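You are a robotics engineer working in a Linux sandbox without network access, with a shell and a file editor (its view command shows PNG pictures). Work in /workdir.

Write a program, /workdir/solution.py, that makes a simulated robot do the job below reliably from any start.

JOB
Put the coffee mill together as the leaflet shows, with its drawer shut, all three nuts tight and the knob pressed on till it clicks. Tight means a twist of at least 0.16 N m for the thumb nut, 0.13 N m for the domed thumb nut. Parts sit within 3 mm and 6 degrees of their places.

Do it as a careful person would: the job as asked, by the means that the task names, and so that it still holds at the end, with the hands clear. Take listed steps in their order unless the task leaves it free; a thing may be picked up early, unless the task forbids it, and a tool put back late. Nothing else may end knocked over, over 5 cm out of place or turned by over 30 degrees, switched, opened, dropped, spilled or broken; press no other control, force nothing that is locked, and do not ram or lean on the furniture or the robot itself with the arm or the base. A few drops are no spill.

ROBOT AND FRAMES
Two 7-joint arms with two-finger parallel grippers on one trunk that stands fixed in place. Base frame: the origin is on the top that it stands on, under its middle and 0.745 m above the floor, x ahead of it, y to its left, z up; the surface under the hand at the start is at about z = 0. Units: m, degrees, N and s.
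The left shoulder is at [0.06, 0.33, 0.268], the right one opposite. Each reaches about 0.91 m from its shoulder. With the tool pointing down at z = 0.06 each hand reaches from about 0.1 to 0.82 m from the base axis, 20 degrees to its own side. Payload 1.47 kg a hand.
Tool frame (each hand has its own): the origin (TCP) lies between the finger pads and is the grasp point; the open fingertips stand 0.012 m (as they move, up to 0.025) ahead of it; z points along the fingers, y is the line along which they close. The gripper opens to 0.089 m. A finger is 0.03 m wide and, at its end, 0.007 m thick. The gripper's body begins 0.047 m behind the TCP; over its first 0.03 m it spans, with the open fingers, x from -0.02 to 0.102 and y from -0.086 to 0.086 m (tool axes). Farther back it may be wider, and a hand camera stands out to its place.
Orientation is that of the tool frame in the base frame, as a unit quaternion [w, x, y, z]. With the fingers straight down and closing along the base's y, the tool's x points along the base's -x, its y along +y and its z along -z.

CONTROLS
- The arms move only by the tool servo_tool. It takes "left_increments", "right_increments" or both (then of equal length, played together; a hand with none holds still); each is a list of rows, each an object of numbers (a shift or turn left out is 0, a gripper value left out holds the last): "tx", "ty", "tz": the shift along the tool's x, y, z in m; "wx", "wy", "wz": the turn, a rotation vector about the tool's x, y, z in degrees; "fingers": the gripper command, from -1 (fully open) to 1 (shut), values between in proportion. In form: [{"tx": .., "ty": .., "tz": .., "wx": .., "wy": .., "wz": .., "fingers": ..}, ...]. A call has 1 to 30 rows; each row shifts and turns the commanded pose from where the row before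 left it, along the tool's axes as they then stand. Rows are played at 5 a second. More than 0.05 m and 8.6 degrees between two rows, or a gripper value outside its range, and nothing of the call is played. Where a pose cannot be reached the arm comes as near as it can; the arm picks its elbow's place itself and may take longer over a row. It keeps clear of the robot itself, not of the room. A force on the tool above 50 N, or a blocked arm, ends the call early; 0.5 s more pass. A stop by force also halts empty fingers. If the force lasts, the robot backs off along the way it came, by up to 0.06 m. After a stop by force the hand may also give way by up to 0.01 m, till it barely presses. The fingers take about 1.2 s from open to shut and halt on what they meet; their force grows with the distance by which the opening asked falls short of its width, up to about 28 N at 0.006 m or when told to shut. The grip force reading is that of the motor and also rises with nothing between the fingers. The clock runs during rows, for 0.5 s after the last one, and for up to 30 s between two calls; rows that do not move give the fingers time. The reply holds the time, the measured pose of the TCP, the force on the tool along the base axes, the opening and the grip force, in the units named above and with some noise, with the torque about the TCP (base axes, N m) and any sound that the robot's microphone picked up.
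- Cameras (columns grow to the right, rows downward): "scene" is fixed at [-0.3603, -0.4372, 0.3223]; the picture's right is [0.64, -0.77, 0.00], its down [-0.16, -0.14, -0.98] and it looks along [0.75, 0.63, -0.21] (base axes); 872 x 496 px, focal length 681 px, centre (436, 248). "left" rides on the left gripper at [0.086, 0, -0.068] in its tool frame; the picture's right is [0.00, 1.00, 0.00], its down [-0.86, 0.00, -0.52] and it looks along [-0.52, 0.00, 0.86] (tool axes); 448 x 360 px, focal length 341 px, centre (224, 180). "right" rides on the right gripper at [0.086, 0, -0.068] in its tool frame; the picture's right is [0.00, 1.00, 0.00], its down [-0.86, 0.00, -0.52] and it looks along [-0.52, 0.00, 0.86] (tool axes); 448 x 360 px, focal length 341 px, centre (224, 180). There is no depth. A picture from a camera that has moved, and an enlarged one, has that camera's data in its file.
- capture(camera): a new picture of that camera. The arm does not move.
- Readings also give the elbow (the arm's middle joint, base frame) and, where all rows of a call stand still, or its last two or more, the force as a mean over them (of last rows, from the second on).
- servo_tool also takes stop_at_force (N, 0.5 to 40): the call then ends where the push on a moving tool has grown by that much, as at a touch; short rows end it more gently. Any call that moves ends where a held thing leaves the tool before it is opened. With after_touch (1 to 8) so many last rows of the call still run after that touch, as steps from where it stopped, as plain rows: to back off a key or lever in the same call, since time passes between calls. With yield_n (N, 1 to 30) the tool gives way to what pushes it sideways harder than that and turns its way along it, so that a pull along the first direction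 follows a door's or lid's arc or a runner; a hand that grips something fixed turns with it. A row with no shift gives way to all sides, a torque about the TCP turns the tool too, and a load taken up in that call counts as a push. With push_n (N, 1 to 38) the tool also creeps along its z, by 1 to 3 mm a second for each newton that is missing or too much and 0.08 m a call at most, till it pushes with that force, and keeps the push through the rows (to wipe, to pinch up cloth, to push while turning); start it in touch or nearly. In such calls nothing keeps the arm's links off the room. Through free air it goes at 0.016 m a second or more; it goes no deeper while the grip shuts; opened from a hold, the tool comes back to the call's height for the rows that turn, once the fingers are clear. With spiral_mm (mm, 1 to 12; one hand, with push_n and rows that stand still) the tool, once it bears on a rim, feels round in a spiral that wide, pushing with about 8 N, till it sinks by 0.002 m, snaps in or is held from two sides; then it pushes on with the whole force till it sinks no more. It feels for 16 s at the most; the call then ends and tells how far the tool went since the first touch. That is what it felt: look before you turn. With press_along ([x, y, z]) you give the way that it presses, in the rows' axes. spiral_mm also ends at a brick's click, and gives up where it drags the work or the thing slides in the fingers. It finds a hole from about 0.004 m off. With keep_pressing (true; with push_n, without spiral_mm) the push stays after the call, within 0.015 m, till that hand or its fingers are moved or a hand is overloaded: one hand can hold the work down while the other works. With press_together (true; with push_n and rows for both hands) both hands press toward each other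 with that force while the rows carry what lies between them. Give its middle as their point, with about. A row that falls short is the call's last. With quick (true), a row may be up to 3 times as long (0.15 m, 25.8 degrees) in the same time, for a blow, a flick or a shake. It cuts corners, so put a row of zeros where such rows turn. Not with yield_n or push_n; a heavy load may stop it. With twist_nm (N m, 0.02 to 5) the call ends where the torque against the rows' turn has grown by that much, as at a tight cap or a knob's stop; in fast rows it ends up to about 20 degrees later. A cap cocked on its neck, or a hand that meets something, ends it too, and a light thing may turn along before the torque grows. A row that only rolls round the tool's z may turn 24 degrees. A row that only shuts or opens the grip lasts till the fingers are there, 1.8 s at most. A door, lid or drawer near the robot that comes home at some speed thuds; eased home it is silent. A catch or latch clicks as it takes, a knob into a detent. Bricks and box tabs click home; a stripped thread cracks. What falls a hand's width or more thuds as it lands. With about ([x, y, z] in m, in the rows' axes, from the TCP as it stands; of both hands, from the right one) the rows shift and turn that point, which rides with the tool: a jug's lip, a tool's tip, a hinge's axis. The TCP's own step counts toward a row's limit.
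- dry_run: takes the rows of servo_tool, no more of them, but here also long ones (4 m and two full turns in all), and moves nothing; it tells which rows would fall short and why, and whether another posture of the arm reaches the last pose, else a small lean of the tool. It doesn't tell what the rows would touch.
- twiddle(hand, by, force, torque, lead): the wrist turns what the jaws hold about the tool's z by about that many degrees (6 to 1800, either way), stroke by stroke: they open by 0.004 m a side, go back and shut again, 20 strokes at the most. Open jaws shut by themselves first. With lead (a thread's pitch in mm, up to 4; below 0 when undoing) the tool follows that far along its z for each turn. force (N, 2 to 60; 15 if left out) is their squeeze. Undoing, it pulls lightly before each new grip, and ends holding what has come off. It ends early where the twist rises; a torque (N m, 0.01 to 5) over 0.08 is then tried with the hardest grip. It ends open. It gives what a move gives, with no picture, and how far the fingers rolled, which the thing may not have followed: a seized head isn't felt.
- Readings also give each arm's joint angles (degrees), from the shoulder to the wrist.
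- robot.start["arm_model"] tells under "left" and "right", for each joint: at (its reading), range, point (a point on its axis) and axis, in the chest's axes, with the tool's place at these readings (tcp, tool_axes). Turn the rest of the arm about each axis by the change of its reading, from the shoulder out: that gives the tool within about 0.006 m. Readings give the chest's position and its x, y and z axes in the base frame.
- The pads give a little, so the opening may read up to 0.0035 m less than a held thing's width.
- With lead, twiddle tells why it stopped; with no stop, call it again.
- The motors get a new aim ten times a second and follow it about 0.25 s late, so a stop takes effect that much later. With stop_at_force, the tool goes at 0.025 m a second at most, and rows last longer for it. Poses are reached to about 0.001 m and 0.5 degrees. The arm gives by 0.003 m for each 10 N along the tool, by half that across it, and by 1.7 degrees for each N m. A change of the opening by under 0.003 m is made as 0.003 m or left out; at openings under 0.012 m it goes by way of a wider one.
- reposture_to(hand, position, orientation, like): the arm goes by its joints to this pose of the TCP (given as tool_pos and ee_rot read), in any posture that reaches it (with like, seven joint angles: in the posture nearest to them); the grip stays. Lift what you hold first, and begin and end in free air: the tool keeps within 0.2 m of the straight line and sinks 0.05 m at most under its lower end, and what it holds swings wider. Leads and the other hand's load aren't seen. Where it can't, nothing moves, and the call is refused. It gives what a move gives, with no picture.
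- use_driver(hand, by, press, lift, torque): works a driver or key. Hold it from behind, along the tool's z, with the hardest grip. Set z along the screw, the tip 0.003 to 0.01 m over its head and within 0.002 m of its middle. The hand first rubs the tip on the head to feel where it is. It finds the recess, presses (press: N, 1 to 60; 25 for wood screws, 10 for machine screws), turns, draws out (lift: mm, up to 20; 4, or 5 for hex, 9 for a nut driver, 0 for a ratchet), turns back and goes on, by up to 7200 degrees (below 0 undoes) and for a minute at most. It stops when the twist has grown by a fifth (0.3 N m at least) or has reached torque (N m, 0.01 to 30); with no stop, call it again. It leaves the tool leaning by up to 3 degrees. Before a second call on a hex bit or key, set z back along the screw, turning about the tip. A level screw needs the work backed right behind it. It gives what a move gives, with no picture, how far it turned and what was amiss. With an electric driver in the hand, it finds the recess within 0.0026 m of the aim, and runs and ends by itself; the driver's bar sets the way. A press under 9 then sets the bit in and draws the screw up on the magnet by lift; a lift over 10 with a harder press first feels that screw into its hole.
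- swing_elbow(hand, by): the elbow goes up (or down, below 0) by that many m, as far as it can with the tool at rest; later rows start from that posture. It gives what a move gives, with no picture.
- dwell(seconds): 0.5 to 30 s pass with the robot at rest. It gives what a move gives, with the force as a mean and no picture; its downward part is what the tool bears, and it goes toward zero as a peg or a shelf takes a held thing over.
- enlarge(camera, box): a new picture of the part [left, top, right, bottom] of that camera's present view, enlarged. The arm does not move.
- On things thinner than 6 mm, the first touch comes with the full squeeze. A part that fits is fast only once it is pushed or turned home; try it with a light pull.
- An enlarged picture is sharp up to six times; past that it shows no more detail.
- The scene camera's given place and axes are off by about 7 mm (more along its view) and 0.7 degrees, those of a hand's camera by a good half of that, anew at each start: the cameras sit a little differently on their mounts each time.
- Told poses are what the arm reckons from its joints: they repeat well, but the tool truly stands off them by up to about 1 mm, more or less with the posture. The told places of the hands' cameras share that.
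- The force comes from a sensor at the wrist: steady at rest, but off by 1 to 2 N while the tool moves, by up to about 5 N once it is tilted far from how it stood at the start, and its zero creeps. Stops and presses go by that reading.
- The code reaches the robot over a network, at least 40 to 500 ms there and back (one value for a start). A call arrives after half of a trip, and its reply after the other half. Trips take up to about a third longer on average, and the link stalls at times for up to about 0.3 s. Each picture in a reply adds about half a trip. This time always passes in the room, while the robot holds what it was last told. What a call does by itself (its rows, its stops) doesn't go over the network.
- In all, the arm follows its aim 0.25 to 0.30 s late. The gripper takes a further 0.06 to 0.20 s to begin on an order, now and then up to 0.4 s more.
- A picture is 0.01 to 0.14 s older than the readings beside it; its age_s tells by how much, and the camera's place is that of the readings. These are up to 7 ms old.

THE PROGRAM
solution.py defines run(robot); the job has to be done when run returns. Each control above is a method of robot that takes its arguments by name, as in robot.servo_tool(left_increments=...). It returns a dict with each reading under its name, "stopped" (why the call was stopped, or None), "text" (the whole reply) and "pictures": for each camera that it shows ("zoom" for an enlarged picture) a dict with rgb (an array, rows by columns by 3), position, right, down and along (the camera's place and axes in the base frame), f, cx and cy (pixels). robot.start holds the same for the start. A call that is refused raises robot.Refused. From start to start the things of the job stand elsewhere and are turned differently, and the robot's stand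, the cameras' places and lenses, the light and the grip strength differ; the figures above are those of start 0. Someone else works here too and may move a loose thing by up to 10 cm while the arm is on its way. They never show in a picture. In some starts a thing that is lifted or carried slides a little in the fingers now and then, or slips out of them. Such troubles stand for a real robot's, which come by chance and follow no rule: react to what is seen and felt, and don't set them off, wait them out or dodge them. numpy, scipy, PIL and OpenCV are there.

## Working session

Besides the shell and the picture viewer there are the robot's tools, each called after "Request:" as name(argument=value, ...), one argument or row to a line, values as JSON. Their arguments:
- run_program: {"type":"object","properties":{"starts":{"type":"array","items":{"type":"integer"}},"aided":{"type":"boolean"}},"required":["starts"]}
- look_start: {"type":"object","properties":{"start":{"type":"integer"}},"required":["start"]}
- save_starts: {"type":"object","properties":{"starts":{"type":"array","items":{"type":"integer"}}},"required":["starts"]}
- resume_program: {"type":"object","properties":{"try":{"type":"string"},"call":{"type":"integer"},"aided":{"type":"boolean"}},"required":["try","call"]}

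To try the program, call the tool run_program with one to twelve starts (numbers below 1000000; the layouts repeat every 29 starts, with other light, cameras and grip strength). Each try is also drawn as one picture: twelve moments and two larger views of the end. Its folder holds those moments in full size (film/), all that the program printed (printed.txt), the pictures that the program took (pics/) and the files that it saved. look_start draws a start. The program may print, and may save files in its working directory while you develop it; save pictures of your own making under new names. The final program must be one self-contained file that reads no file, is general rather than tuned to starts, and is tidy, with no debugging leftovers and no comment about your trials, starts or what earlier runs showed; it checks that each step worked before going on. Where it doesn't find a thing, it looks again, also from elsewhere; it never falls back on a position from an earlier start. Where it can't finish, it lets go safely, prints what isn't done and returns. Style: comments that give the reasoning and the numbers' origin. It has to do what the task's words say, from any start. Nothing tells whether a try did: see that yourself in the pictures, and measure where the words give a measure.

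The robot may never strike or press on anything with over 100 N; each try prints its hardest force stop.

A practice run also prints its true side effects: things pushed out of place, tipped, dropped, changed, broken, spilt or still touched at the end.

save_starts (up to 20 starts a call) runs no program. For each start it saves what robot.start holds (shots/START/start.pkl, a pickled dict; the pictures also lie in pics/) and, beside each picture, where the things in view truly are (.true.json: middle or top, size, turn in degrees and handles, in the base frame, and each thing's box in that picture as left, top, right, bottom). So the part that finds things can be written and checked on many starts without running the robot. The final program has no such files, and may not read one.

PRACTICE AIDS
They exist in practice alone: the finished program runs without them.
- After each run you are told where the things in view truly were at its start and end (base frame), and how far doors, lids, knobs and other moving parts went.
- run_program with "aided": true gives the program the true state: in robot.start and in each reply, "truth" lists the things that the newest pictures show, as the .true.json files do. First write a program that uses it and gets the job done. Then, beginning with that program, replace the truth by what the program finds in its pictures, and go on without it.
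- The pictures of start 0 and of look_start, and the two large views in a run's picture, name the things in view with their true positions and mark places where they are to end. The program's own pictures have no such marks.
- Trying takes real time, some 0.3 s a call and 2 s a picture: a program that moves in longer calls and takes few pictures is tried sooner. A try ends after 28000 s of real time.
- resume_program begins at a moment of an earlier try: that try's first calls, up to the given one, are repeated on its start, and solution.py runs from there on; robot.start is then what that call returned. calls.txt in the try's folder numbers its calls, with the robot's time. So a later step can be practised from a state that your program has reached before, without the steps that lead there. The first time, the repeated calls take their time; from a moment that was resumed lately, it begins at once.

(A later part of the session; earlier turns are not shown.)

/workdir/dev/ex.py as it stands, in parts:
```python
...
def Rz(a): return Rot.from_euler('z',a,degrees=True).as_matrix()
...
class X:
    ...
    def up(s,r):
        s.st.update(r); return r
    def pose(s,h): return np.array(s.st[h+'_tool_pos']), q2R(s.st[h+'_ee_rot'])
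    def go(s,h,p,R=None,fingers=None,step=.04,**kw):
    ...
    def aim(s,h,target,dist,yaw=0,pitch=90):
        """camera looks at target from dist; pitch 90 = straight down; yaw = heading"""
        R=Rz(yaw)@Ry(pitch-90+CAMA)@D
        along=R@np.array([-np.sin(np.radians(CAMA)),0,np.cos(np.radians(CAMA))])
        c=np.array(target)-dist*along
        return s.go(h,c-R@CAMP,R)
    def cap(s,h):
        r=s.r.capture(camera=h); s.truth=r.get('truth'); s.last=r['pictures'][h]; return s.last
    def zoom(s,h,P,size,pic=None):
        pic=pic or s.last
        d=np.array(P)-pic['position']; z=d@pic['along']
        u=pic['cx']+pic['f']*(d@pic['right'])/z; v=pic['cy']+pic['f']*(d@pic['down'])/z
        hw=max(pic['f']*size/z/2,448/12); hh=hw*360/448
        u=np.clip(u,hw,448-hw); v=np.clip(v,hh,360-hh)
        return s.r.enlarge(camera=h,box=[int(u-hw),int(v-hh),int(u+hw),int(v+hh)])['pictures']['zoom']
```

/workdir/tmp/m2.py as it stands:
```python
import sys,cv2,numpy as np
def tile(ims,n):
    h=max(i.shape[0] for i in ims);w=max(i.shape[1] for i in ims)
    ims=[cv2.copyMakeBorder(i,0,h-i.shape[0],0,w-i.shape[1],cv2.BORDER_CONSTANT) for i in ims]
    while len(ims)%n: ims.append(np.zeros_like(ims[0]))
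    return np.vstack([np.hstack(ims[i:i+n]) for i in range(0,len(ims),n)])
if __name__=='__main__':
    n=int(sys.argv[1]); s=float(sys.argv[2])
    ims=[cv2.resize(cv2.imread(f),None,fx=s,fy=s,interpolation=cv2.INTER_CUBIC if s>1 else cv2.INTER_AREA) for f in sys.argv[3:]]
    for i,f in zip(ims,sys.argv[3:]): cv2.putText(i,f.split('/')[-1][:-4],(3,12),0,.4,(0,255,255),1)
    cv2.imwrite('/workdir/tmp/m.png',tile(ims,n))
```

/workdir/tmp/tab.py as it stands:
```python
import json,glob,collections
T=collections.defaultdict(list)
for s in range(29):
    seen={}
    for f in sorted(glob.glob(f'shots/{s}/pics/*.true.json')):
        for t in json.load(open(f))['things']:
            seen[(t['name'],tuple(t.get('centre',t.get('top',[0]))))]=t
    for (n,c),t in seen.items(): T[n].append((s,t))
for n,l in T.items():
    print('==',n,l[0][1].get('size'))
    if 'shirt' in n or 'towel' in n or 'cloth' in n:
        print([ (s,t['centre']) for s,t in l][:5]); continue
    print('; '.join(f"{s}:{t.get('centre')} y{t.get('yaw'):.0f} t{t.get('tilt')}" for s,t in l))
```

View /workdir/tmp/m.png

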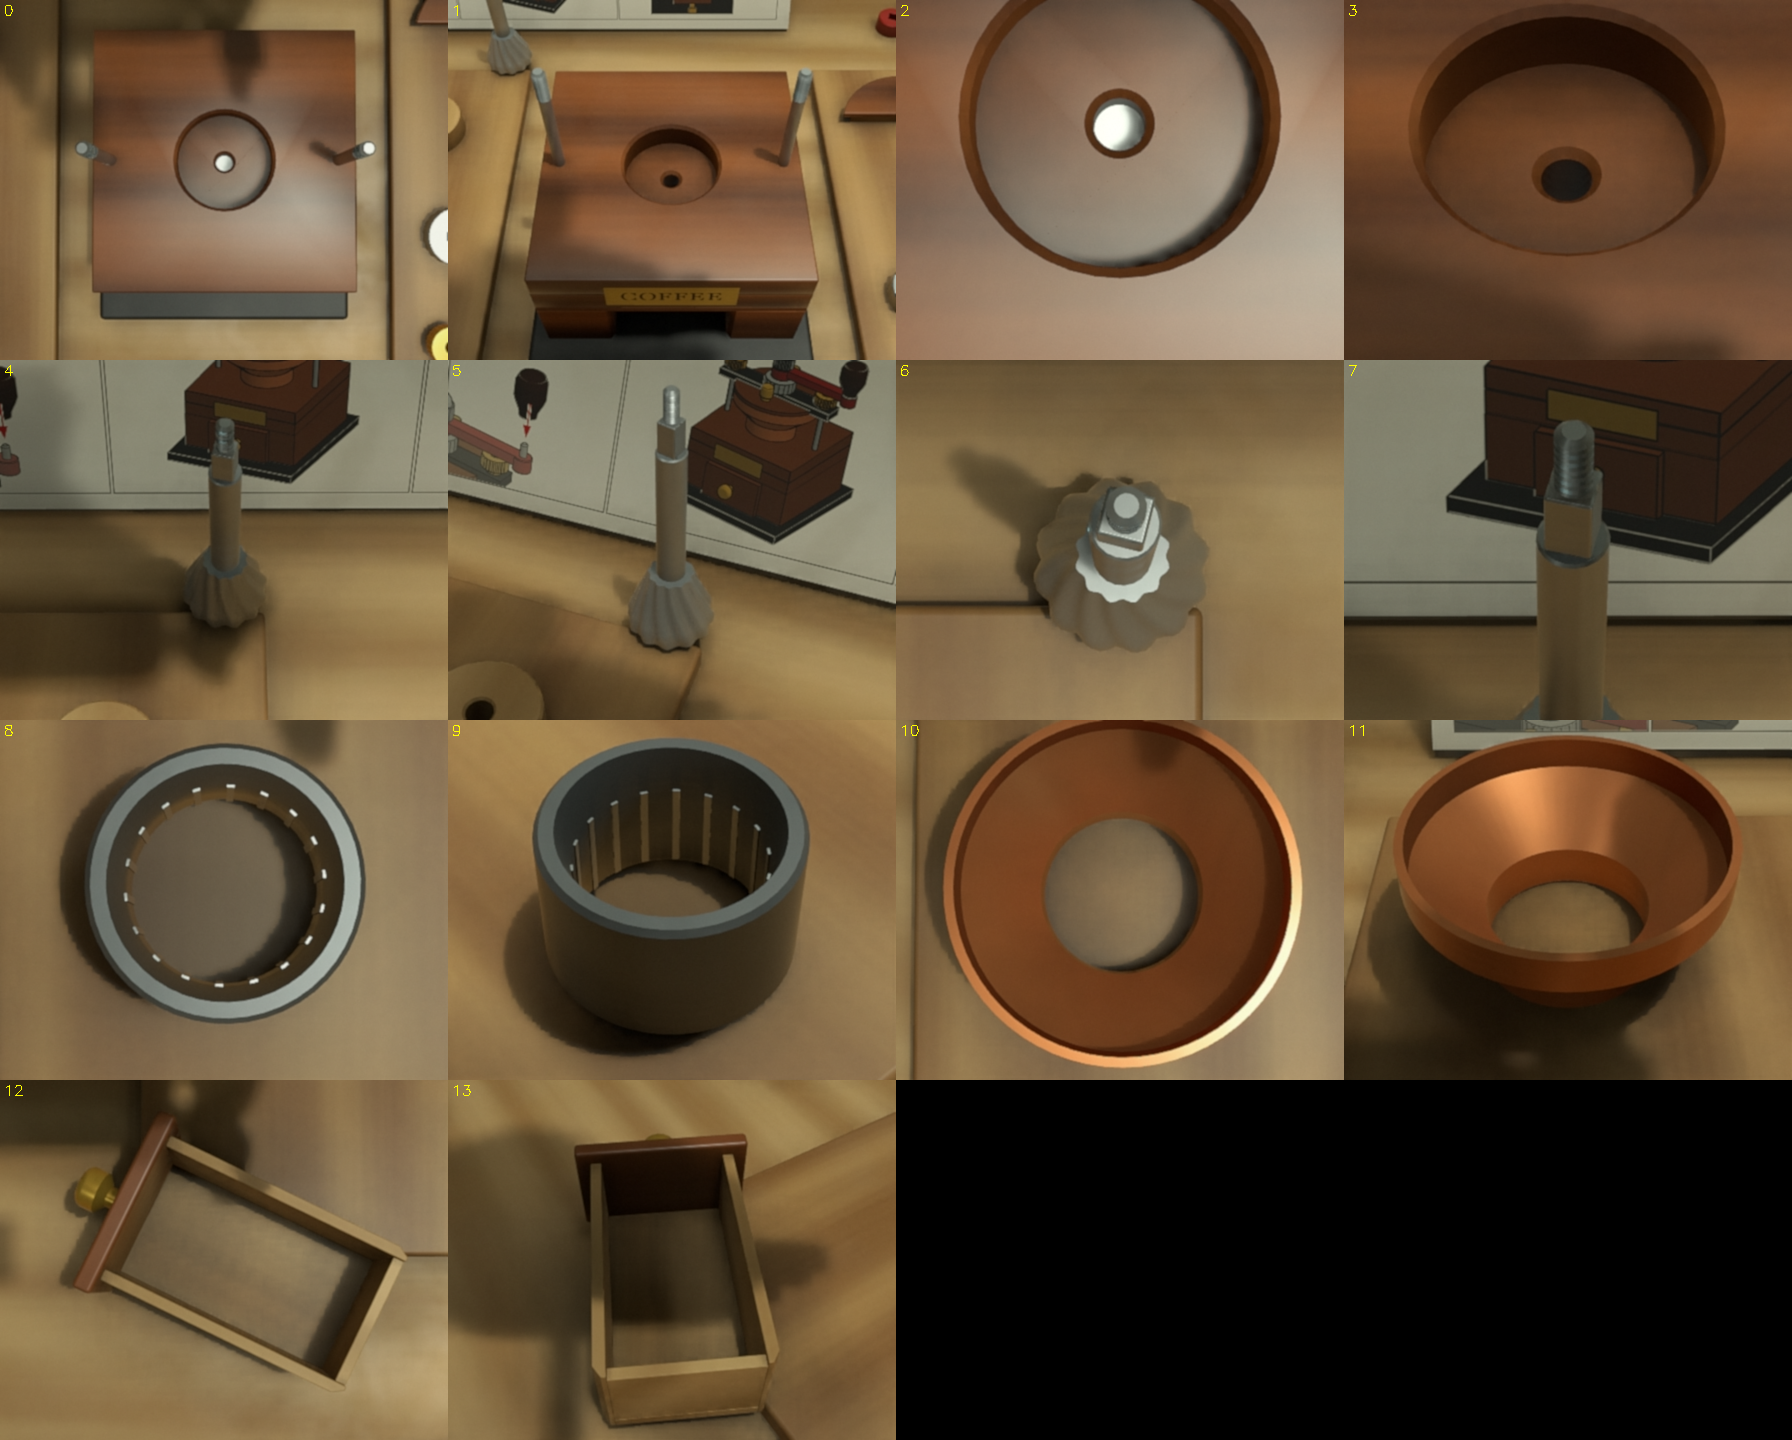

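View /workdir/tmp/m1.png

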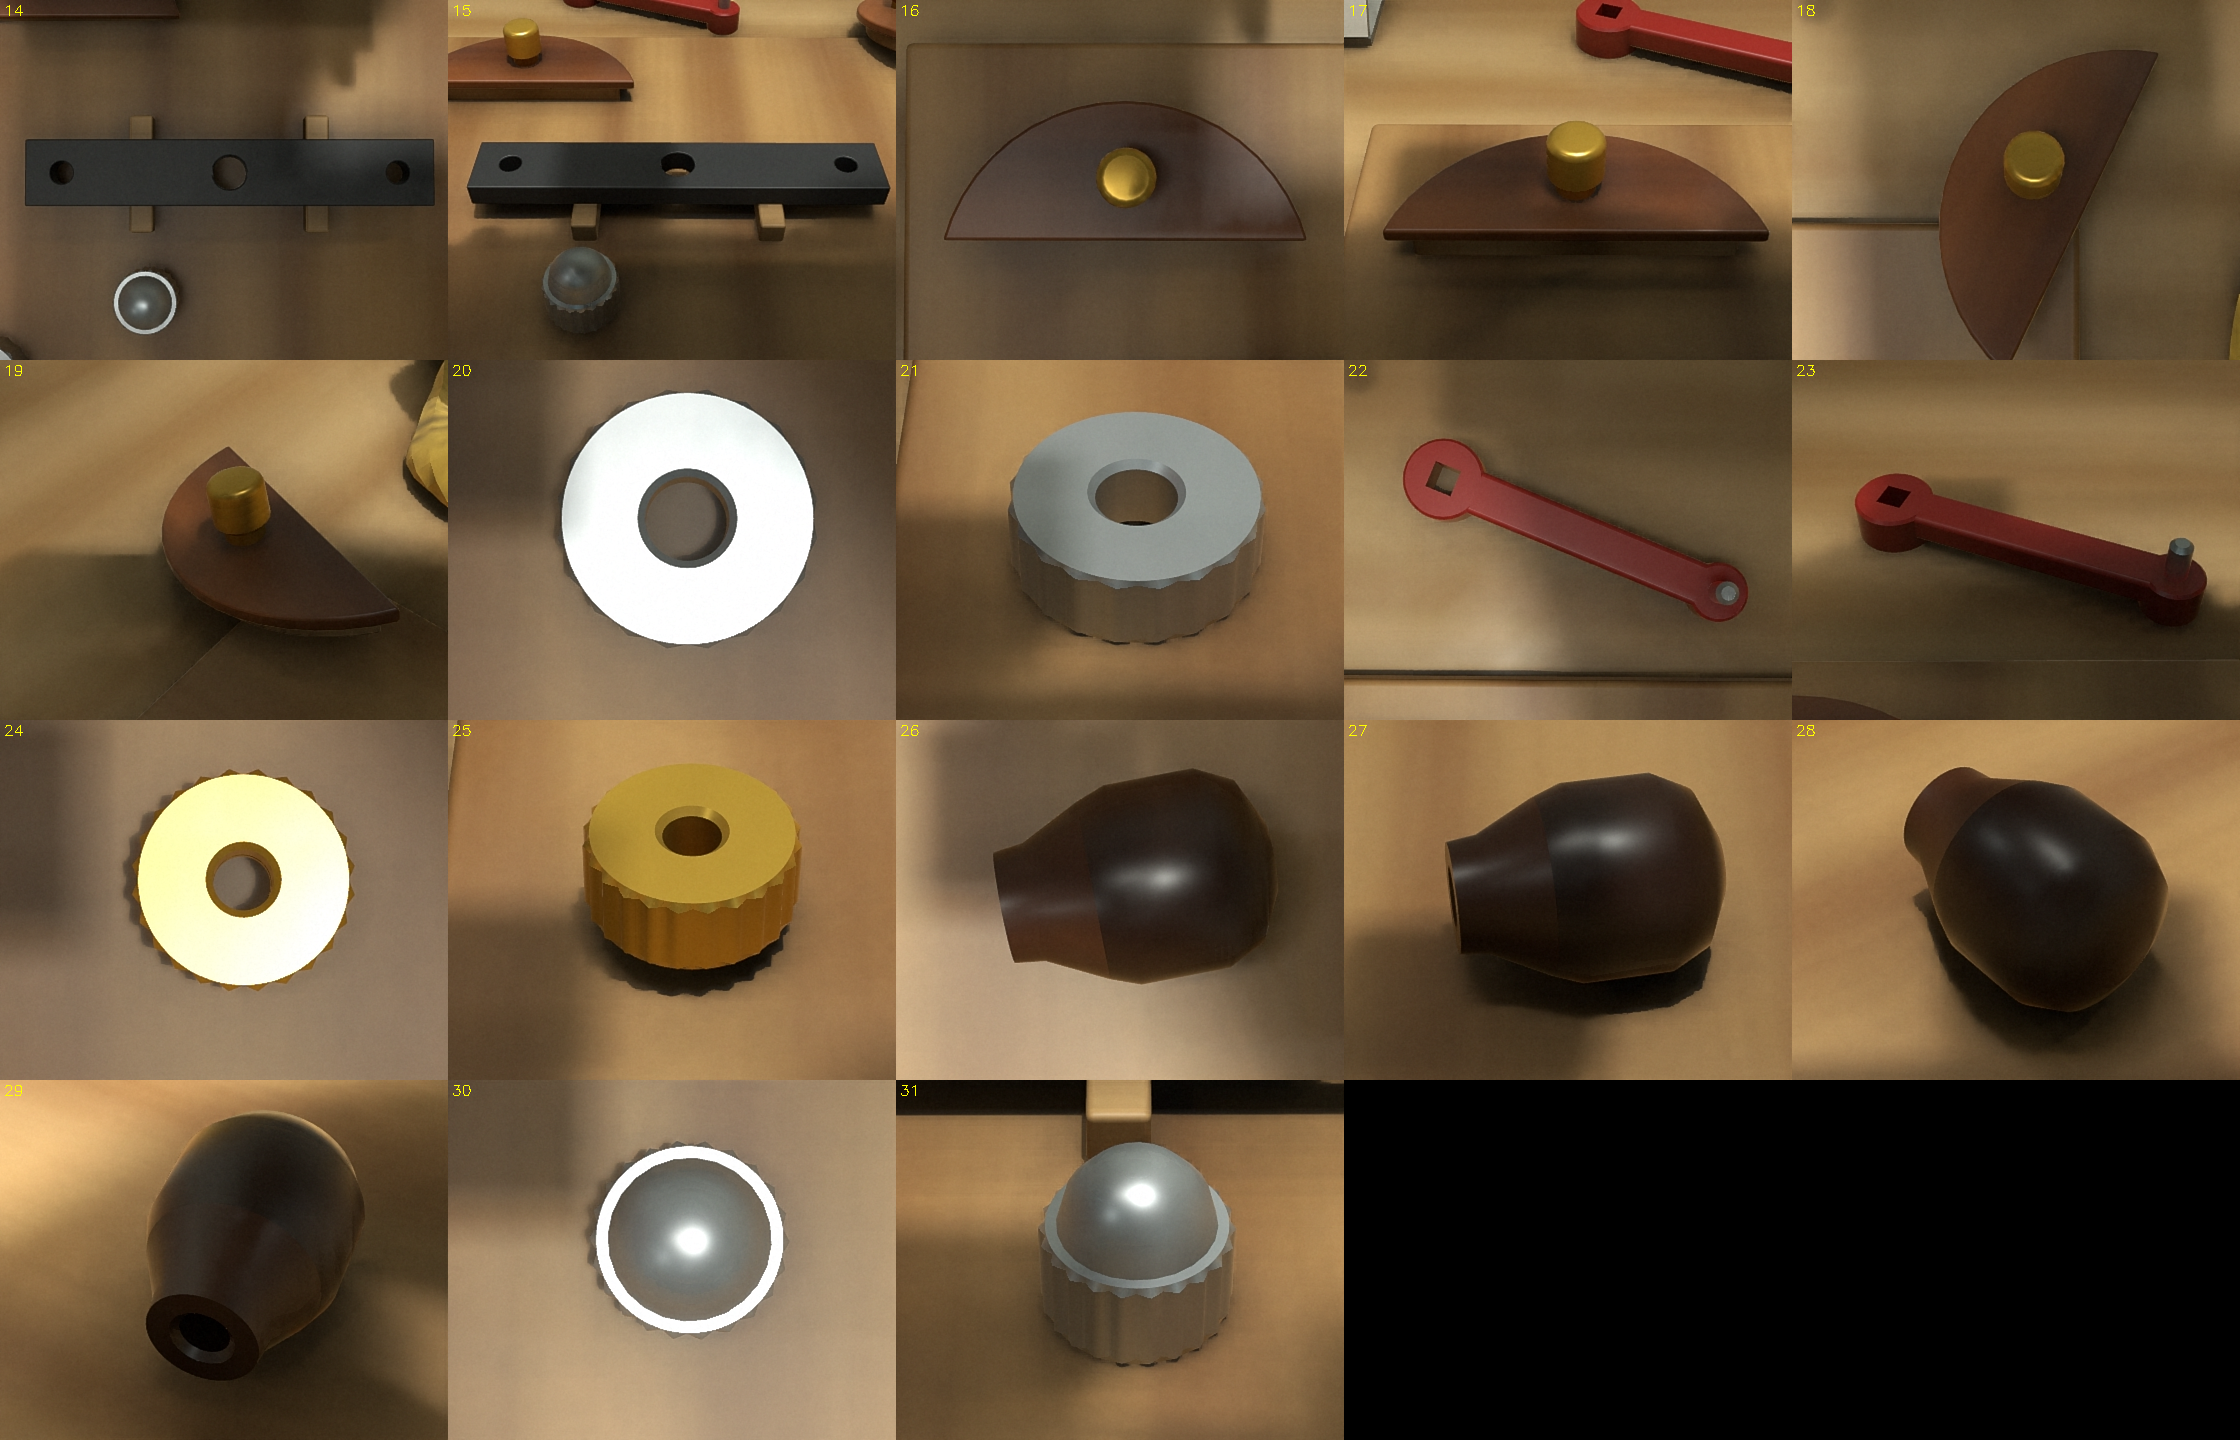

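View /workdir/runs/006_start1/pics/000_scene.png

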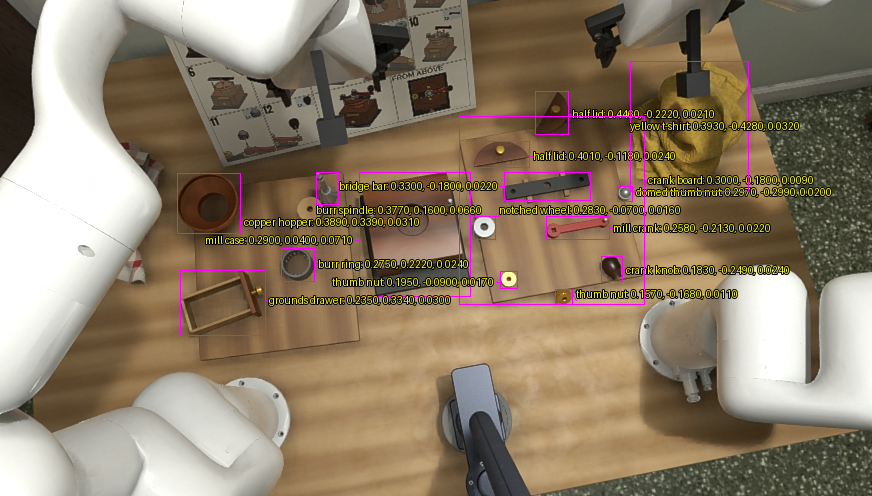

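```bash
cd /workdir
cat > solution.py <<'E'
import sys; sys.path.insert(0,'/workdir/dev')
from ex import *
def run(robot):
    x=X(robot); log=[]
    def snap(h,name,c=None,size=None):
        p=x.cap(h)
        if c is not None: p=x.zoom(h,c,size)
        log.append((name,h,p,{k:v for k,v in x.st.items() if k not in('pictures','text','truth')}))
    t0=time.time()
    x.go('right',[.3,-.35,.3])
    C=np.array([.34,.09,.08])
    for yaw,pitch,d in [(0,60,.3),(0,90,.3),(45,45,.26),(90,70,.3),(135,55,.3),(180,80,.28),(90,60,.3),(0,45,.3)]:
        x.aim('left',C,d,yaw,pitch); x.go('left',*x.pose('left')); snap('left','cal'); snap('left','calz',C,.2)
    x.go('left',[.52,.05,.3],D)
    x.aim('right',[.52,.05,.35],.33,30,10)
    for yaw in (30,120):
        x.go('left',[.52,.05,.3],Rz(yaw)@D)
        for f in (-1,0,1):
            x.up(robot.servo_tool(left_increments=[dict(fingers=f)])); print(f,x.st['left_gripper_width'])
            snap('right','grip',[.52,.05,.34],.2)
            if f==-1: snap('right','gripw')
            if yaw==30: snap('left','fing')
    for f in (-1,-.75,-.5,-.25,0,.25,.5,.75,.9,1,-1):
        x.up(robot.servo_tool(left_increments=[dict(fingers=f)])); print(f,x.st['left_gripper_width'],x.st['left_gripper_force'])
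    x.go('right',[.3,-.3,.3],D)
    x.go('left',[.3,.4,.3],D)
    for yaw,pitch,d in [(0,60,.3),(0,90,.3),(-45,45,.26),(-90,70,.3),(-135,55,.3),(-180,80,.28),(-90,60,.3),(30,45,.3)]:
        x.aim('right',C,d,yaw,pitch); x.go('right',*x.pose('right')); snap('right','cal'); snap('right','calz',C,.2)
    r=robot.dry_run(right_increments=[dict(tx=.1),dict(wz=-90),dict(wy=60),dict(tz=.6)])
    print(r)
    pickle.dump(log,open('log.pkl','wb')); print('real',time.time()-t0)
E
```

```text
(no output)
```

Request:
run_program(
  starts=[3],
)

```text
start 3: the program ran to its end; ended at 116 s after 122 calls; force stops 0; side effects: none; picture: runs/007_start3/film.png
truly, at the start (base frame, m): mill case middle [0.34, 0.09, 0.071], turned -90.0 degrees; grounds drawer middle [0.215, 0.396, 0.03], turned 154.0 degrees; burr spindle middle [0.492, 0.205, 0.056], turned -104.0 degrees; burr ring middle [0.263, 0.268, 0.024], turned 77.0 degrees; copper hopper middle [0.425, 0.365, 0.031], turned -90.0 degrees; bridge bar middle [0.38, -0.13, 0.022], turned -90.0 degrees; half lid middle [0.45, -0.068, 0.024], turned -90.0 degrees; half lid middle [0.498, -0.235, 0.02], turned -27.0 degrees; notched wheel middle [0.308, -0.045, 0.016], turned -90.0 degrees; mill crank middle [0.525, -0.116, 0.012], turned -112.0 degrees; thumb nut middle [0.245, -0.04, 0.017], turned -90.0 degrees; thumb nut middle [0.225, -0.102, 0.017], turned -124.0 degrees; crank knob middle [0.279, -0.176, 0.024], turned 95.0 degrees; domed thumb nut middle [0.337, -0.102, 0.02], turned -34.0 degrees; hopper board middle [0.35, 0.31, 0.013], turned -90.0 degrees; crank board middle [0.35, -0.13, 0.009], turned -90.0 degrees
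truly, at the end (base frame, m): mill case middle [0.34, 0.09, 0.071], turned -90.0 degrees; grounds drawer middle [0.215, 0.396, 0.03], turned 154.0 degrees; burr spindle middle [0.492, 0.205, 0.056], turned -104.0 degrees; burr ring middle [0.263, 0.268, 0.024], turned 77.0 degrees; copper hopper middle [0.425, 0.365, 0.031], turned -90.0 degrees; bridge bar middle [0.38, -0.13, 0.022], turned -90.0 degrees; half lid middle [0.45, -0.068, 0.024], turned -90.0 degrees; notched wheel middle [0.308, -0.045, 0.016], turned -90.0 degrees; mill crank middle [0.525, -0.116, 0.012], turned -112.0 degrees; thumb nut middle [0.245, -0.04, 0.017], turned -90.0 degrees; thumb nut middle [0.225, -0.102, 0.017], turned -124.0 degrees; crank knob middle [0.279, -0.176, 0.024], turned 95.0 degrees; domed thumb nut middle [0.337, -0.102, 0.02], turned -34.0 degrees; crank board middle [0.35, -0.13, 0.009], turned -90.0 degrees; hopper board middle [0.35, 0.31, 0.013], turned -90.0 degrees; red-checked towel middle [0.47, 0.536, 0.026], its own corners [[0.455, 0.516, 0.001], [0.573, 0.499, 0.007], [0.446, 0.493, 0.049], [0.338, 0.504, 0.009]], 16% lying open
-1 0.0888
0 0.044
1 0.0
-1 0.0888
0 0.0443
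1 0.0
-1 0.0888 0.0
-0.75 0.078 0.1
-0.5 0.0667 0.0
-0.25 0.0559 0.1
0 0.0448 0.0
0.25 0.0327 0.0
0.5 0.0219 0.1
0.75 0.0108 0.2
0.9 0.0035 0.0
1 0.0 22.5
-1 0.0883 0.0
off by 0.0021999062352718586 88
right_gripper_force: 0.0
right_joint angles: [70.5, -1.0, -8.2, 110.8, 1.1, 70.4, -118.0]
right_elbow: [0.0829, -0.2881, 0.562]
right joints allow a turn about the tool's z of: [290.0, -50.0]
chest position: [0.0002, -0.0001, 0.2682]
chest axes: [[1.0, 0.0, 0.0], [0.0, 1.0, 0.0], [0.0, 0.0, 1.0]]
{'stopped': None, 'text': 'right hand would fall short: row 3, 4 (row 3: joint 1, 7 at its end (1 is at the shoulder); short by 0.001 m and 25.0 degrees; another posture of the arm reaches the last pose)', 'right hand would fall short': 'row 3, 4 (row 3: joint 1, 7 at its end (1 is at the shoulder); short by 0.001 m and 25.0 degrees; another posture of the arm reaches the last pose)', 'pictures': {}}
real 79.66534948348999
```

```bash
cd /workdir; python3 - <<'E'
import pickle,cv2,sys,numpy as np
sys.path.insert(0,'tmp')
from m2 import tile
L=pickle.load(open('runs/007_start3/log.pkl','rb'))
ims=[p['rgb'][::-1,::-1,::-1].copy() for n,h,p,s in L if n in('grip','gripw')]+[p['rgb'][:,:,::-1].copy() for n,h,p,s in L if n=='fing']
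cv2.imwrite('tmp/m.png',tile(ims,4))
E
grep -n -B1 -A3 "joints allow" runs/007_start3/printed.txt | head -20
```

```text
21-right_elbow: [0.0829, -0.2881, 0.562]
22:right joints allow a turn about the tool's z of: [290.0, -50.0]
23-chest position: [0.0002, -0.0001, 0.2682]
24-chest axes: [[1.0, 0.0, 0.0], [0.0, 1.0, 0.0], [0.0, 0.0, 1.0]]
25-{'stopped': None, 'text': 'right hand would fall short: row 3, 4 (row 3: joint 1, 7 at its end (1 is at the shoulder); short by 0.001 m and 25.0 degrees; another posture of the arm reaches the last pose)', 'right hand would fall short': 'row 3, 4 (row 3: joint 1, 7 at its end (1 is at the shoulder); short by 0.001 m and 25.0 degrees; another posture of the arm reaches the last pose)', 'pictures': {}}
```

View /workdir/tmp/m.png

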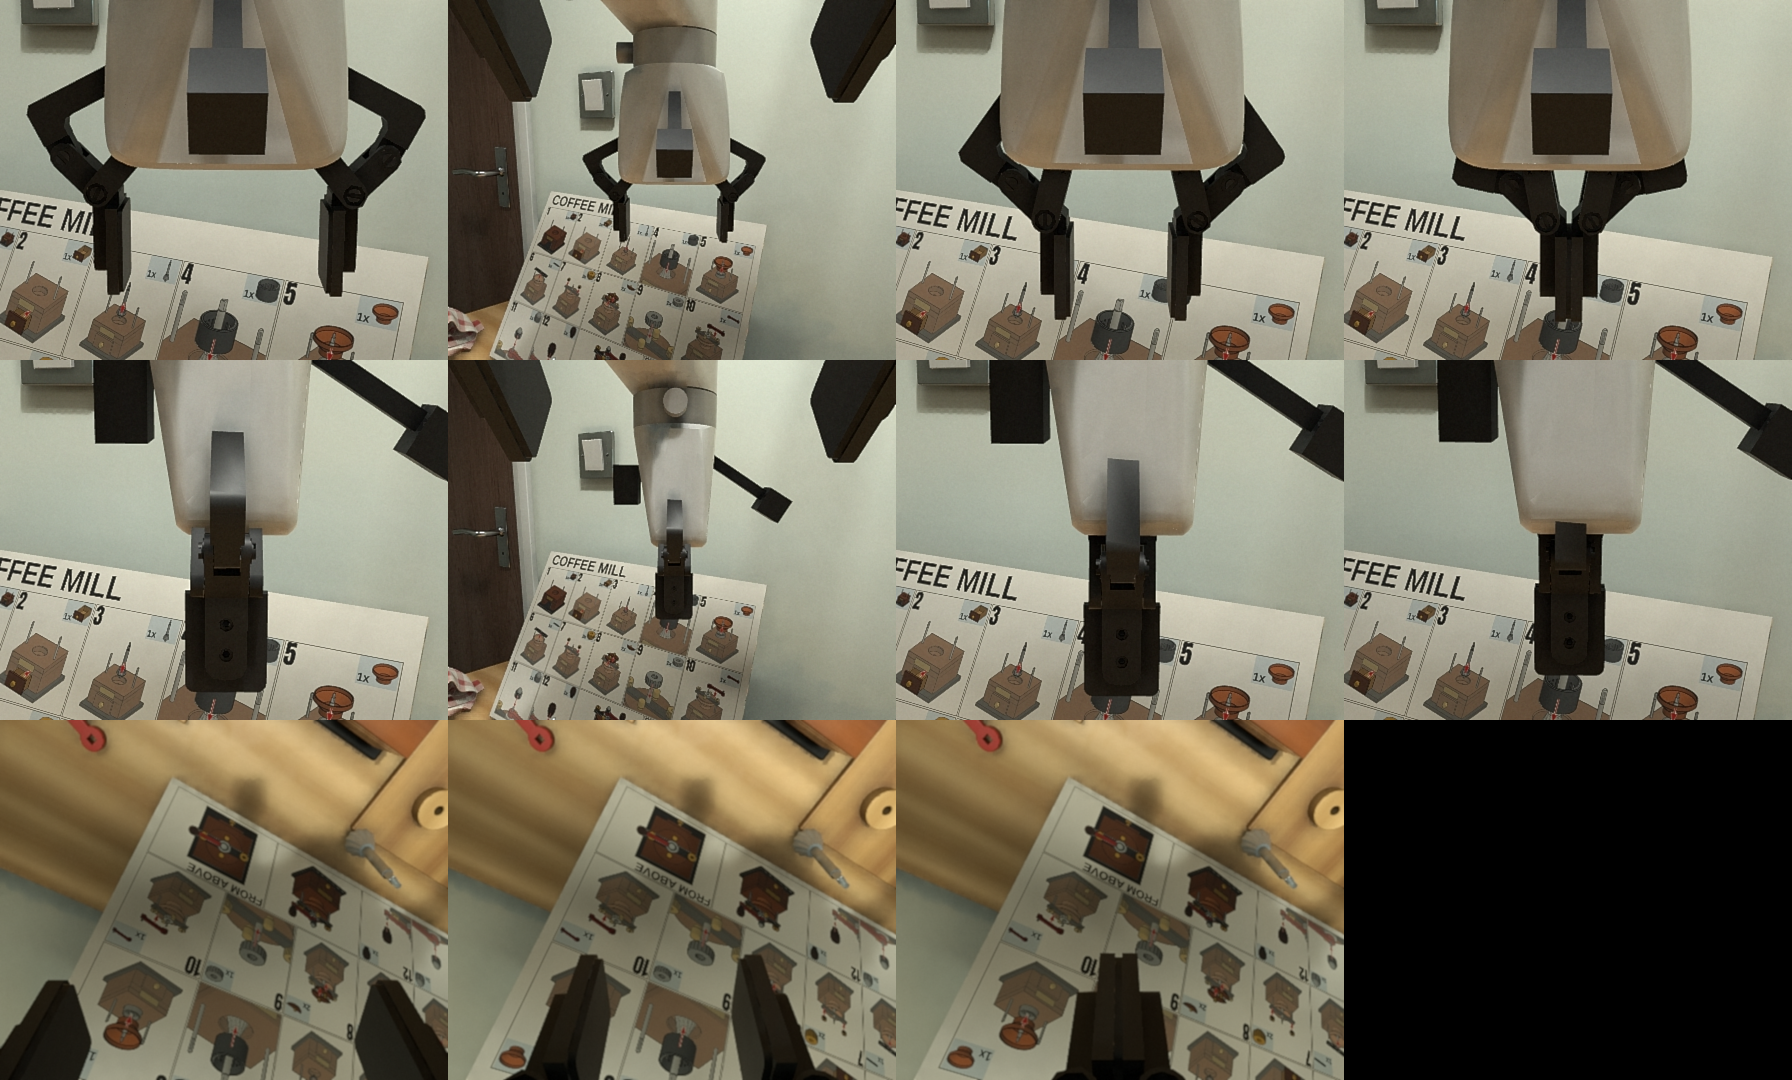

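```bash
cd /workdir; mkdir -p src; cat > src/a_geom.py <<'E'
import itertools

import cv2
import numpy as np
from scipy import ndimage
from scipy.spatial.transform import Rotation

# ---------------------------------------------------------------------------------------------
# Poses are 4 x 4 matrices.  Lengths are in mm and angles in degrees, except in calls to the robot.
# ---------------------------------------------------------------------------------------------
X, Y, Z = np.eye(3)
norm = np.linalg.norm


def unit(v):
    return v / np.maximum(norm(v, axis=-1, keepdims=True), 1e-9)


def shift(x=0.0, y=0.0, z=0.0):
    pose = np.eye(4)
    pose[:3, 3] = (x, y, z) if np.isscalar(x) else x
    return pose


def turn(axis, degrees=1.0):
    pose = np.eye(4)
    pose[:3, :3] = Rotation.from_rotvec(np.asarray(axis, float) * degrees, degrees=True).as_matrix()
    return pose


def inv(pose):
    return np.linalg.inv(pose)


def apply(pose, points):
    return np.asarray(points, float) @ pose[:3, :3].T + pose[:3, 3]


def rotvec(pose):
    return Rotation.from_matrix(pose[:3, :3]).as_rotvec(degrees=True)


def angle(a, b):
    return float(np.degrees(np.arccos(np.clip(unit(a) @ unit(b), -1, 1))))


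def heading(v):
    return float(np.degrees(np.arctan2(v[1], v[0])))


def wrap(degrees, period=360.0):
    return (degrees + period / 2) % period - period / 2


def spun(pose, about, by):
    """The pose turned by the rotation vector `by` (base axes) round the point `about`."""
    return shift(about) @ turn(by) @ shift(-np.asarray(about)) @ pose


def swing(a, b):
    """The rotation vector of the shortest turn from direction a to direction b."""
    axis = np.cross(a, b)
    return (unit(axis) if norm(axis) > 1e-6 else unit(np.cross(a, [0.6, 0.8, 0.1]))) * angle(a, b)


# ---------------------------------------------------------------------------------------------
# Shapes: turned and extruded pieces.  A shape knows its edges (for finding it in pictures) and
# the distance from any point to it (for what hides what, and for keeping clear).
# ---------------------------------------------------------------------------------------------
def polygon_distance(corners, u, v):
    """Signed distance from the points (u, v) to a polygon, below 0 inside."""
    square, inside = np.full(u.shape, np.inf), np.zeros(u.shape, bool)
    for a, b in zip(corners, np.roll(corners, -1, 0)):
        (du, dv), pu, pv = b - a, u - a[0], v - a[1]
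        t = np.clip((pu * du + pv * dv) / (du * du + dv * dv), 0, 1)
        square = np.minimum(square, (pu - t * du) ** 2 + (pv - t * dv) ** 2)
        if dv:
            inside ^= ((a[1] > v) != (b[1] > v)) & (pu < pv * du / dv)
    return np.where(inside, -1, 1) * np.sqrt(square)


class Piece:
    """A polygon that is turned round z (given as r, z) or drawn out along z (given as x, y)."""

    def __init__(self, corners, heights=None, at=np.eye(4), hole=False, stuff=None):
        corners = np.array(corners, float)
        u, v = corners.T
        self.corners = corners if u @ np.roll(v, -1) > v @ np.roll(u, -1) else corners[::-1]
        self.heights, self.at, self.hole, self.stuff = heights, at, hole, stuff

    def distance(self, points):
        x, y, z = apply(inv(self.at), points).T
        if self.heights is None:
            # The side that lies on the axis is no surface, so it is moved out of the way.
            corners = self.corners - np.outer(self.corners[:, 0] == 0, [50, 0])
            return polygon_distance(corners, np.hypot(x, y), z)
        across = polygon_distance(self.corners, x, y)
        along = np.maximum(self.heights[0] - z, z - self.heights[1])
        outside = np.hypot(np.maximum(across, 0), np.maximum(along, 0))
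        return outside + np.minimum(np.maximum(across, along), 0)

    def lines(self):
        """The mesh's lines, each as: start, end and the normals of the two faces that meet there."""
        a, b = self.corners, np.roll(self.corners, -1, 0)
        out = unit((b - a)[:, ::-1] * [1, -1])
        lines = []
        for p, q, n, before in zip(a, b, out, np.roll(out, 1, 0)):
            if self.heights is not None:
                low, high = self.heights
                side = [*n, 0]
                lines += [([*p, low], [*q, low], side, -Z), ([*p, high], [*q, high], side, Z),
                          ([*p, low], [*p, high], side, [*before, 0])]
                continue
            step = np.pi / 24
            for t in np.arange(48) * step:
                def at(rz, dt):
                    return [rz[0] * np.cos(t + dt * step), rz[0] * np.sin(t + dt * step), rz[1]]
                if p[0] > 0:
                    lines.append((at(p, 0), at(p, 1), at(n, 0.5), at(before, 0.5)))
                if abs(n[0]) > 0.05 and p[0] + q[0] > 0:
                    lines.append((at(p, 0), at(q, 0), at(n, 0.5), at(n, -0.5)))
        lines = np.array(lines, float) @ self.at[:3, :3].T
        lines[:, :2] += self.at[:3, 3]
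        lines[:, 2:] *= -1 if self.hole else 1
        return lines


def lathe(*profile, **more):
    return Piece(profile, **more)


def rod(radius, low, high, **more):
    return lathe((0, low), (radius, low), (radius, high), (0, high), **more)


def box(x0, x1, y0, y1, z0, z1, **more):
    return Piece([(x0, y0), (x1, y0), (x1, y1), (x0, y1)], (z0, z1), **more)


class Shape:
    MARGIN = 8.0

    def __init__(self, *pieces, cell=0.5):
        self.pieces, self.cell = pieces, cell
        lines = np.concatenate([piece.lines() for piece in pieces])
        length = norm(lines[:, 1] - lines[:, 0], axis=1)
        count = np.ceil(length / (2.5 * cell)).astype(int)
        share = np.concatenate([(np.arange(n) + 0.5) / n for n in count])[:, None]
        start, end, first, second = np.repeat(lines, count, 0).transpose(1, 0, 2)
        points = start + share * (end - start)
        outward = unit(first + second)
        # Lines that are buried in another piece, or where two pieces lie flush, are no edges.
        keep = (self.exact(points + 0.3 * outward) > 0.05) & (np.abs(self.exact(points)) < 0.25)
        keep &= np.minimum(self.exact(points + 0.3 * first), self.exact(points + 0.3 * second)) > -0.25
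        self.points, self.along, self.outward = points[keep], unit(end - start)[keep], outward[keep]
        self.first, self.second = first[keep], second[keep]
        self.length = np.repeat(length / count, count)[keep]
        self.crease = (self.first * self.second).sum(1) < 0.8
        self.low, self.high = self.points.min(0), self.points.max(0)
        self.middle, self.radius = (self.low + self.high) / 2, norm(self.high - self.low) / 2
        self.field = None

    def exact(self, points):
        distance = np.full(len(points), np.inf)
        for piece in self.pieces:
            d = piece.distance(points)
            distance = np.maximum(distance, -d) if piece.hole else np.minimum(distance, d)
        return distance

    def distance(self, points):
        """As exact(), but read from a table that is made at the first use."""
        origin = self.low - self.MARGIN
        if self.field is None:
            xs, ys, zs = (np.arange(a, b + self.MARGIN, self.cell) for a, b in zip(origin, self.high))
            plane = np.stack(np.meshgrid(0, ys, zs, indexing="ij"), -1).reshape(-1, 3)
            slices = [self.exact(plane + x * X).astype(np.float32) for x in xs]
            self.field = np.reshape(slices, (len(xs), len(ys), len(zs)))
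        index = np.rint((points - origin) / self.cell).astype(int)
        held = np.clip(index, 0, np.array(self.field.shape) - 1)
        beyond = np.sqrt(((index - held) ** 2).sum(-1)) * self.cell
        return self.field[held[..., 0], held[..., 1], held[..., 2]] + beyond

    def hides(self, points, eye):
        """Which points (in the shape's frame) are hidden from the eye by this shape."""
        ray = unit(eye - points)
        nearest = ((self.middle - points) * ray).sum(1)
        todo = np.flatnonzero(norm(points + nearest[:, None] * ray - self.middle, axis=1) < self.radius)
        depth = np.maximum(nearest - self.radius, self.cell)
        hidden = np.zeros(len(points), bool)
        while len(todo):
            d = self.distance(points[todo] + depth[todo, None] * ray[todo])
            hidden[todo] = d < -0.3 * self.cell
            depth[todo] += np.maximum(d, 2 * self.cell)
            todo = todo[~hidden[todo] & (depth[todo] < nearest[todo] + self.radius)]
        return hidden

    def edges(self, eye, most):
        """Evenly spread points (as indices) on the outlines and creases that the eye sees."""
        ray = eye - self.points
        a, b = (ray * self.first).sum(1) > 0, (ray * self.second).sum(1) > 0
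        index = np.flatnonzero((a != b) | (self.crease & a))
        seen = norm(np.cross(unit(ray[index]), self.along[index]), axis=1) * self.length[index]
        run = np.cumsum(seen)
        index = np.unique(index[np.searchsorted(run, (np.arange(most) + 0.5) / most * run[-1])])
        return index[~self.hides(self.points[index] + 0.6 * self.cell * self.outward[index], eye)]
E
cat > src/c_vision.py <<'E'
# ---------------------------------------------------------------------------------------------
# Pictures, and fitting a shape's edges to them.
# ---------------------------------------------------------------------------------------------
class Picture:
    FAINT = 0.02  # the least step in log colour per pixel that counts as an edge, above the grain

    def __init__(self, told, tool, mount, blockers=()):
        self.rgb, self.f = told["rgb"], float(told["f"])
        self.centre = np.array([told["cx"], told["cy"]], float) - 0.5
        self.size = np.array(self.rgb.shape[1::-1])
        self.told = shift(np.array(told["position"]) * 1000.0)
        axes = np.column_stack([told["right"], told["down"], told["along"]])
        self.told[:3, :3] = Rotation.from_matrix(axes).as_matrix()
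        self.tool, self.blockers = tool, list(blockers)
        self.set_mount(mount)
        self.fields = {}

    def set_mount(self, mount):
        """`mount` is where the camera truly sits, in the frame of its told place."""
        self.pose = self.told @ mount
        self.eye = self.pose[:3, 3]

    def project(self, points):
        p = (np.asarray(points, float) - self.eye) @ self.pose[:3, :3]
        return p[..., :2] * (self.f / np.maximum(p[..., 2:], 1.0)) + self.centre

    def rays(self, pixels):
        p = (np.asarray(pixels, float) - self.centre) / self.f
        return unit(p @ self.pose[:3, :2].T + self.pose[:3, 2])

    def on_level(self, pixels, z):
        ray = self.rays(pixels)
        return self.eye + ray * ((z - self.eye[2]) / np.minimum(ray[..., 2:], -1e-3))

    def scale(self, point):
        """Pixels per mm at that point."""
        return self.f / max((point - self.eye) @ self.pose[:3, 2], 1.0)

    def shows(self, points, blockers=()):
        pixels = self.project(points)
        seen = ((pixels > 2) & (pixels < self.size - 3)).all(1)
        for shape, pose in (*self.blockers, *blockers):
            back, index = inv(pose), np.flatnonzero(seen)
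            seen[index] = ~shape.hides(apply(back, points[index]), apply(back, self.eye))
        return seen

    def edge_field(self):
        """Squared colour gradient as two channels with the angle doubled, so that its sign drops out.

        Logarithms make it independent of the light; hue steps count extra because shadows have none.
        """
        if "edge" not in self.fields:
            r, g, b = cv2.split(np.log(self.rgb.astype(np.float32) + 14))
            total = 0
            for channel, blur in (((r + g + b) / 3, 0.8), (1.6 * (r - g), 1.2), (1.2 * (g - b), 1.2)):
                smooth = cv2.GaussianBlur(channel, (0, 0), blur)
                du, dv = (cv2.Scharr(smooth, -1, *order, scale=1 / 32) for order in ((1, 0), (0, 1)))
                total = total + np.dstack([du * du - dv * dv, 2 * du * dv])
            self.fields["edge"] = total
        return self.fields["edge"]


def sample(image, pixels):
    pixels = np.asarray(pixels, np.float32)
    flat = np.clip(pixels.reshape(-1, pixels.shape[-2], 2), -9, 9999)
    values = cv2.remap(image, flat, None, cv2.INTER_LINEAR)
    return values.reshape(pixels.shape[:-1] + image.shape[2:])


def outline(shape, pose, picture, most, blockers=()):
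    """A shape's edge points that the picture shows: in space, as pixels, and the edges' normals."""
    index = shape.edges(apply(inv(pose), picture.eye), most)
    points = apply(pose, shape.points[index])
    seen = picture.shows(points + 0.5 * shape.outward[index] @ pose[:3, :3].T, blockers)
    points, along = points[seen], shape.along[index[seen]] @ pose[:3, :3].T
    pixels = picture.project(points)
    return points, pixels, unit(picture.project(points + 0.1 * along) - pixels)[:, ::-1] * [1, -1]


def match(shape, pose, picture, reach, most=400, blockers=()):
    """Looks across each of the shape's edges for an edge in the picture, up to `reach` mm away.

    Gives the points, the direction in space in which each was sought, how far off the picture's
    edge lies (mm) and how clear it is (0 to 1).
    """
    points, pixels, normal = outline(shape, pose, picture, most, blockers)
    if len(points) < 5:
        return np.zeros((0, 3)), np.zeros((0, 3)), np.zeros(0), np.zeros(0)
    scale = picture.f / ((points - picture.eye) @ picture.pose[:3, 2])
    span = max(reach * np.median(scale), 2.5)
    steps = np.arange(-np.ceil(span) - 1, np.ceil(span) + 1.1, 0.5)
    line = pixels[:, None] + steps[:, None] * normal[:, None]
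    side = normal[:, None, ::-1] * [1.5, -1.5]
    field = sum(sample(picture.edge_field(), line + k * side) for k in (-1, 0, 1)) / 3
    u, v = normal.T[:, :, None]
    strength = np.sqrt(np.maximum(field[..., 0] * (u * u - v * v) + field[..., 1] * 2 * u * v, 0))
    before, here, after = strength[:, :-2], strength[:, 1:-1], strength[:, 2:]
    clear = here ** 2 / (here ** 2 + picture.FAINT ** 2) * ((here >= before) & (here > after))
    merit = clear * here ** 0.3 * np.exp(-(steps[1:-1] / span) ** 2)
    best = np.arange(len(points)), merit.argmax(1)
    bend = np.minimum(before[best] - 2 * here[best] + after[best], -1e-9)
    offset = steps[1:-1][best[1]] + 0.25 * np.clip((before[best] - after[best]) / bend, -2, 2)
    axes = picture.pose[:3, :3]
    slant = ((pixels - picture.centre) * normal).sum(1) / picture.f
    return points, normal @ axes[:, :2].T - np.outer(slant, axes[:, 2]), offset / scale, clear[best]


def solve(rows, offsets, weights, prior, pull, tolerance):
    """Least squares in which offsets well beyond `tolerance` lose their say."""
    step = np.zeros(rows.shape[1])
    for k in (2.0, 1.4, 1.0, 1.0):
        w = weights / (1 + ((offsets - rows @ step) / (k * tolerance)) ** 2) ** 2
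        step = np.linalg.solve(rows.T @ (rows * w[:, None]) + prior, rows.T @ (w * offsets) + pull)
    return step


def motion_rows(points, directions, about):
    """How far each point moves along its direction per mm of shift and per degree of turn."""
    return np.hstack([directions, np.radians(np.cross(points - about, directions))])


def fit(shape, pose, pictures, reaches=(3, 2, 1.2, 0.8, 0.6), slack=None, blockers=(), most=300):
    """Moves the shape till its edges lie on the pictures' edges.

    `slack` says how far (mm, degrees; base axes) it may be expected to lie from the given pose.
    """
    first = pose
    prior = np.diag(1.0 / np.array(slack or (10, 10, 10, 20, 20, 20), float) ** 2)
    for reach in reaches:
        middle = apply(pose, shape.middle)
        found = [match(shape, pose, p, reach, most, blockers) for p in pictures]
        points, directions, offsets, clear = map(np.concatenate, zip(*found))
        if len(points) < 10:
            break
        back = np.r_[apply(first, shape.middle) - middle, rotvec(first @ inv(pose))]
        # Neighbouring points err alike, so each counts as a measurement good to twice the reach.
        step = solve(motion_rows(points, directions, middle), offsets, clear / (2 * reach) ** 2,
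                     prior, prior @ back, 0.4 * reach)
        pose = shift(step[:3]) @ spun(pose, middle, step[3:])
    return pose


def agreement(shape, pose, pictures, blockers=(), within=0.4):
    """The share of the shape's edges that the pictures bear out."""
    marks = []
    for picture in pictures:
        _, _, offsets, clear = match(shape, pose, picture, 1.5 * within, 300, blockers)
        limit = max(within, 1.0 / picture.scale(apply(pose, shape.middle)))
        marks.append(clear * np.exp(-0.5 * (offsets / limit) ** 2))
    marks = np.concatenate(marks)
    return float(marks.sum() / max(len(marks), 30))
E
cat > dev/dv.py <<'E'
"""dev helpers: loads src pieces into one namespace"""
import glob,pickle,sys,json,time,os
_ns=globals()
for _f in sorted(glob.glob('/workdir/src/*.py')):
    exec(compile(open(_f).read(),_f,'exec'),_ns)
sys.path.insert(0,'/workdir/tmp')
from m2 import tile
np.set_printoptions(precision=2,suppress=True,linewidth=170)
def toolpose(s,h):
    q=s[h+'_ee_rot']; T=shift(np.array(s[h+'_tool_pos'])*1000); T[:3,:3]=Rotation.from_quat([*q[1:],q[0]]).as_matrix(); return T
def overlay(pic,items,k=2,flip=True,most=900,gain=1.0,crop=None):
    im=cv2.resize(np.clip(pic.rgb[:,:,::-1]*gain,0,255).astype(np.uint8),None,fx=k,fy=k,interpolation=cv2.INTER_CUBIC)
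    for sh,po in items:
        _,px,_=outline(sh,po,pic,most)
        for u,v in px: 
            a,b=int(round((u+.5)*k-.5)),int(round((v+.5)*k-.5))
            im[b,a]=(0,255,0)
            if k>1.4: im[b,a-1]=(0,255,0)
    if crop is not None:
        c=pic.project(crop[0])*k; r=int(crop[1]*pic.scale(crop[0])*k)
        im=cv2.resize(cv2.getRectSubPix(im,(2*r,2*r),(float(c[0]),float(c[1]))),(crop[2],crop[2]),interpolation=cv2.INTER_AREA)
    return im[::-1,::-1].copy() if flip else im
def show(ims,n,f='/workdir/tmp/m.png'): cv2.imwrite(f,tile(list(ims),n))
def label(im,t):
    for i,l in enumerate(str(t).split('\n')): cv2.putText(im,l,(3,13+14*i),0,.42,(0,255,255),1)
    return im
E
cat > tmp/cal1.py <<'E'
import sys; sys.path.insert(0,'/workdir/dev')
from dv import *
L=pickle.load(open('runs/007_start3/log.pkl','rb'))
def case(p):
    post=lambda y: lathe((0,p['top']),(3,p['top']),(3,141),(2,142),(0,142),at=shift(0,y,0))
    return Shape(box(-90,74,-74,74,0,p['pl']),box(-p['a'],p['a'],-p['a'],p['a'],p['pl'],p['top']),
      box(-p['a']-.1,40,-p['dw'],p['dw'],p['pl'],p['dh'],hole=True),
      lathe((0,p['top']+.1),(p['r1'],p['top']+.1),(p['r2'],p['top']-p['r1']+p['r2']),(p['r2'],p['fl']),(p['h1'],p['fl']),(p['h2'],p['fl']-1.2),(p['h2'],p['fl']-8),(0,p['fl']-8),hole=True),
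      post(p['py']),post(-p['py']),cell=2)
P=dict(top=80,pl=10,a=64,dw=29,dh=47,r1=25,r2=23.5,fl=68,h1=5.3,h2=4,py=55)
S=case(P)
pics=[Picture(p,toolpose(s,h),np.eye(4)) for n,h,p,s in L if n=='calz' and h=='left']
show([overlay(p,[(S,shift(348,90,0))],1,gain=1.3) for p in pics],4)
E
python3 tmp/cal1.py
```

```text
(no output)
```

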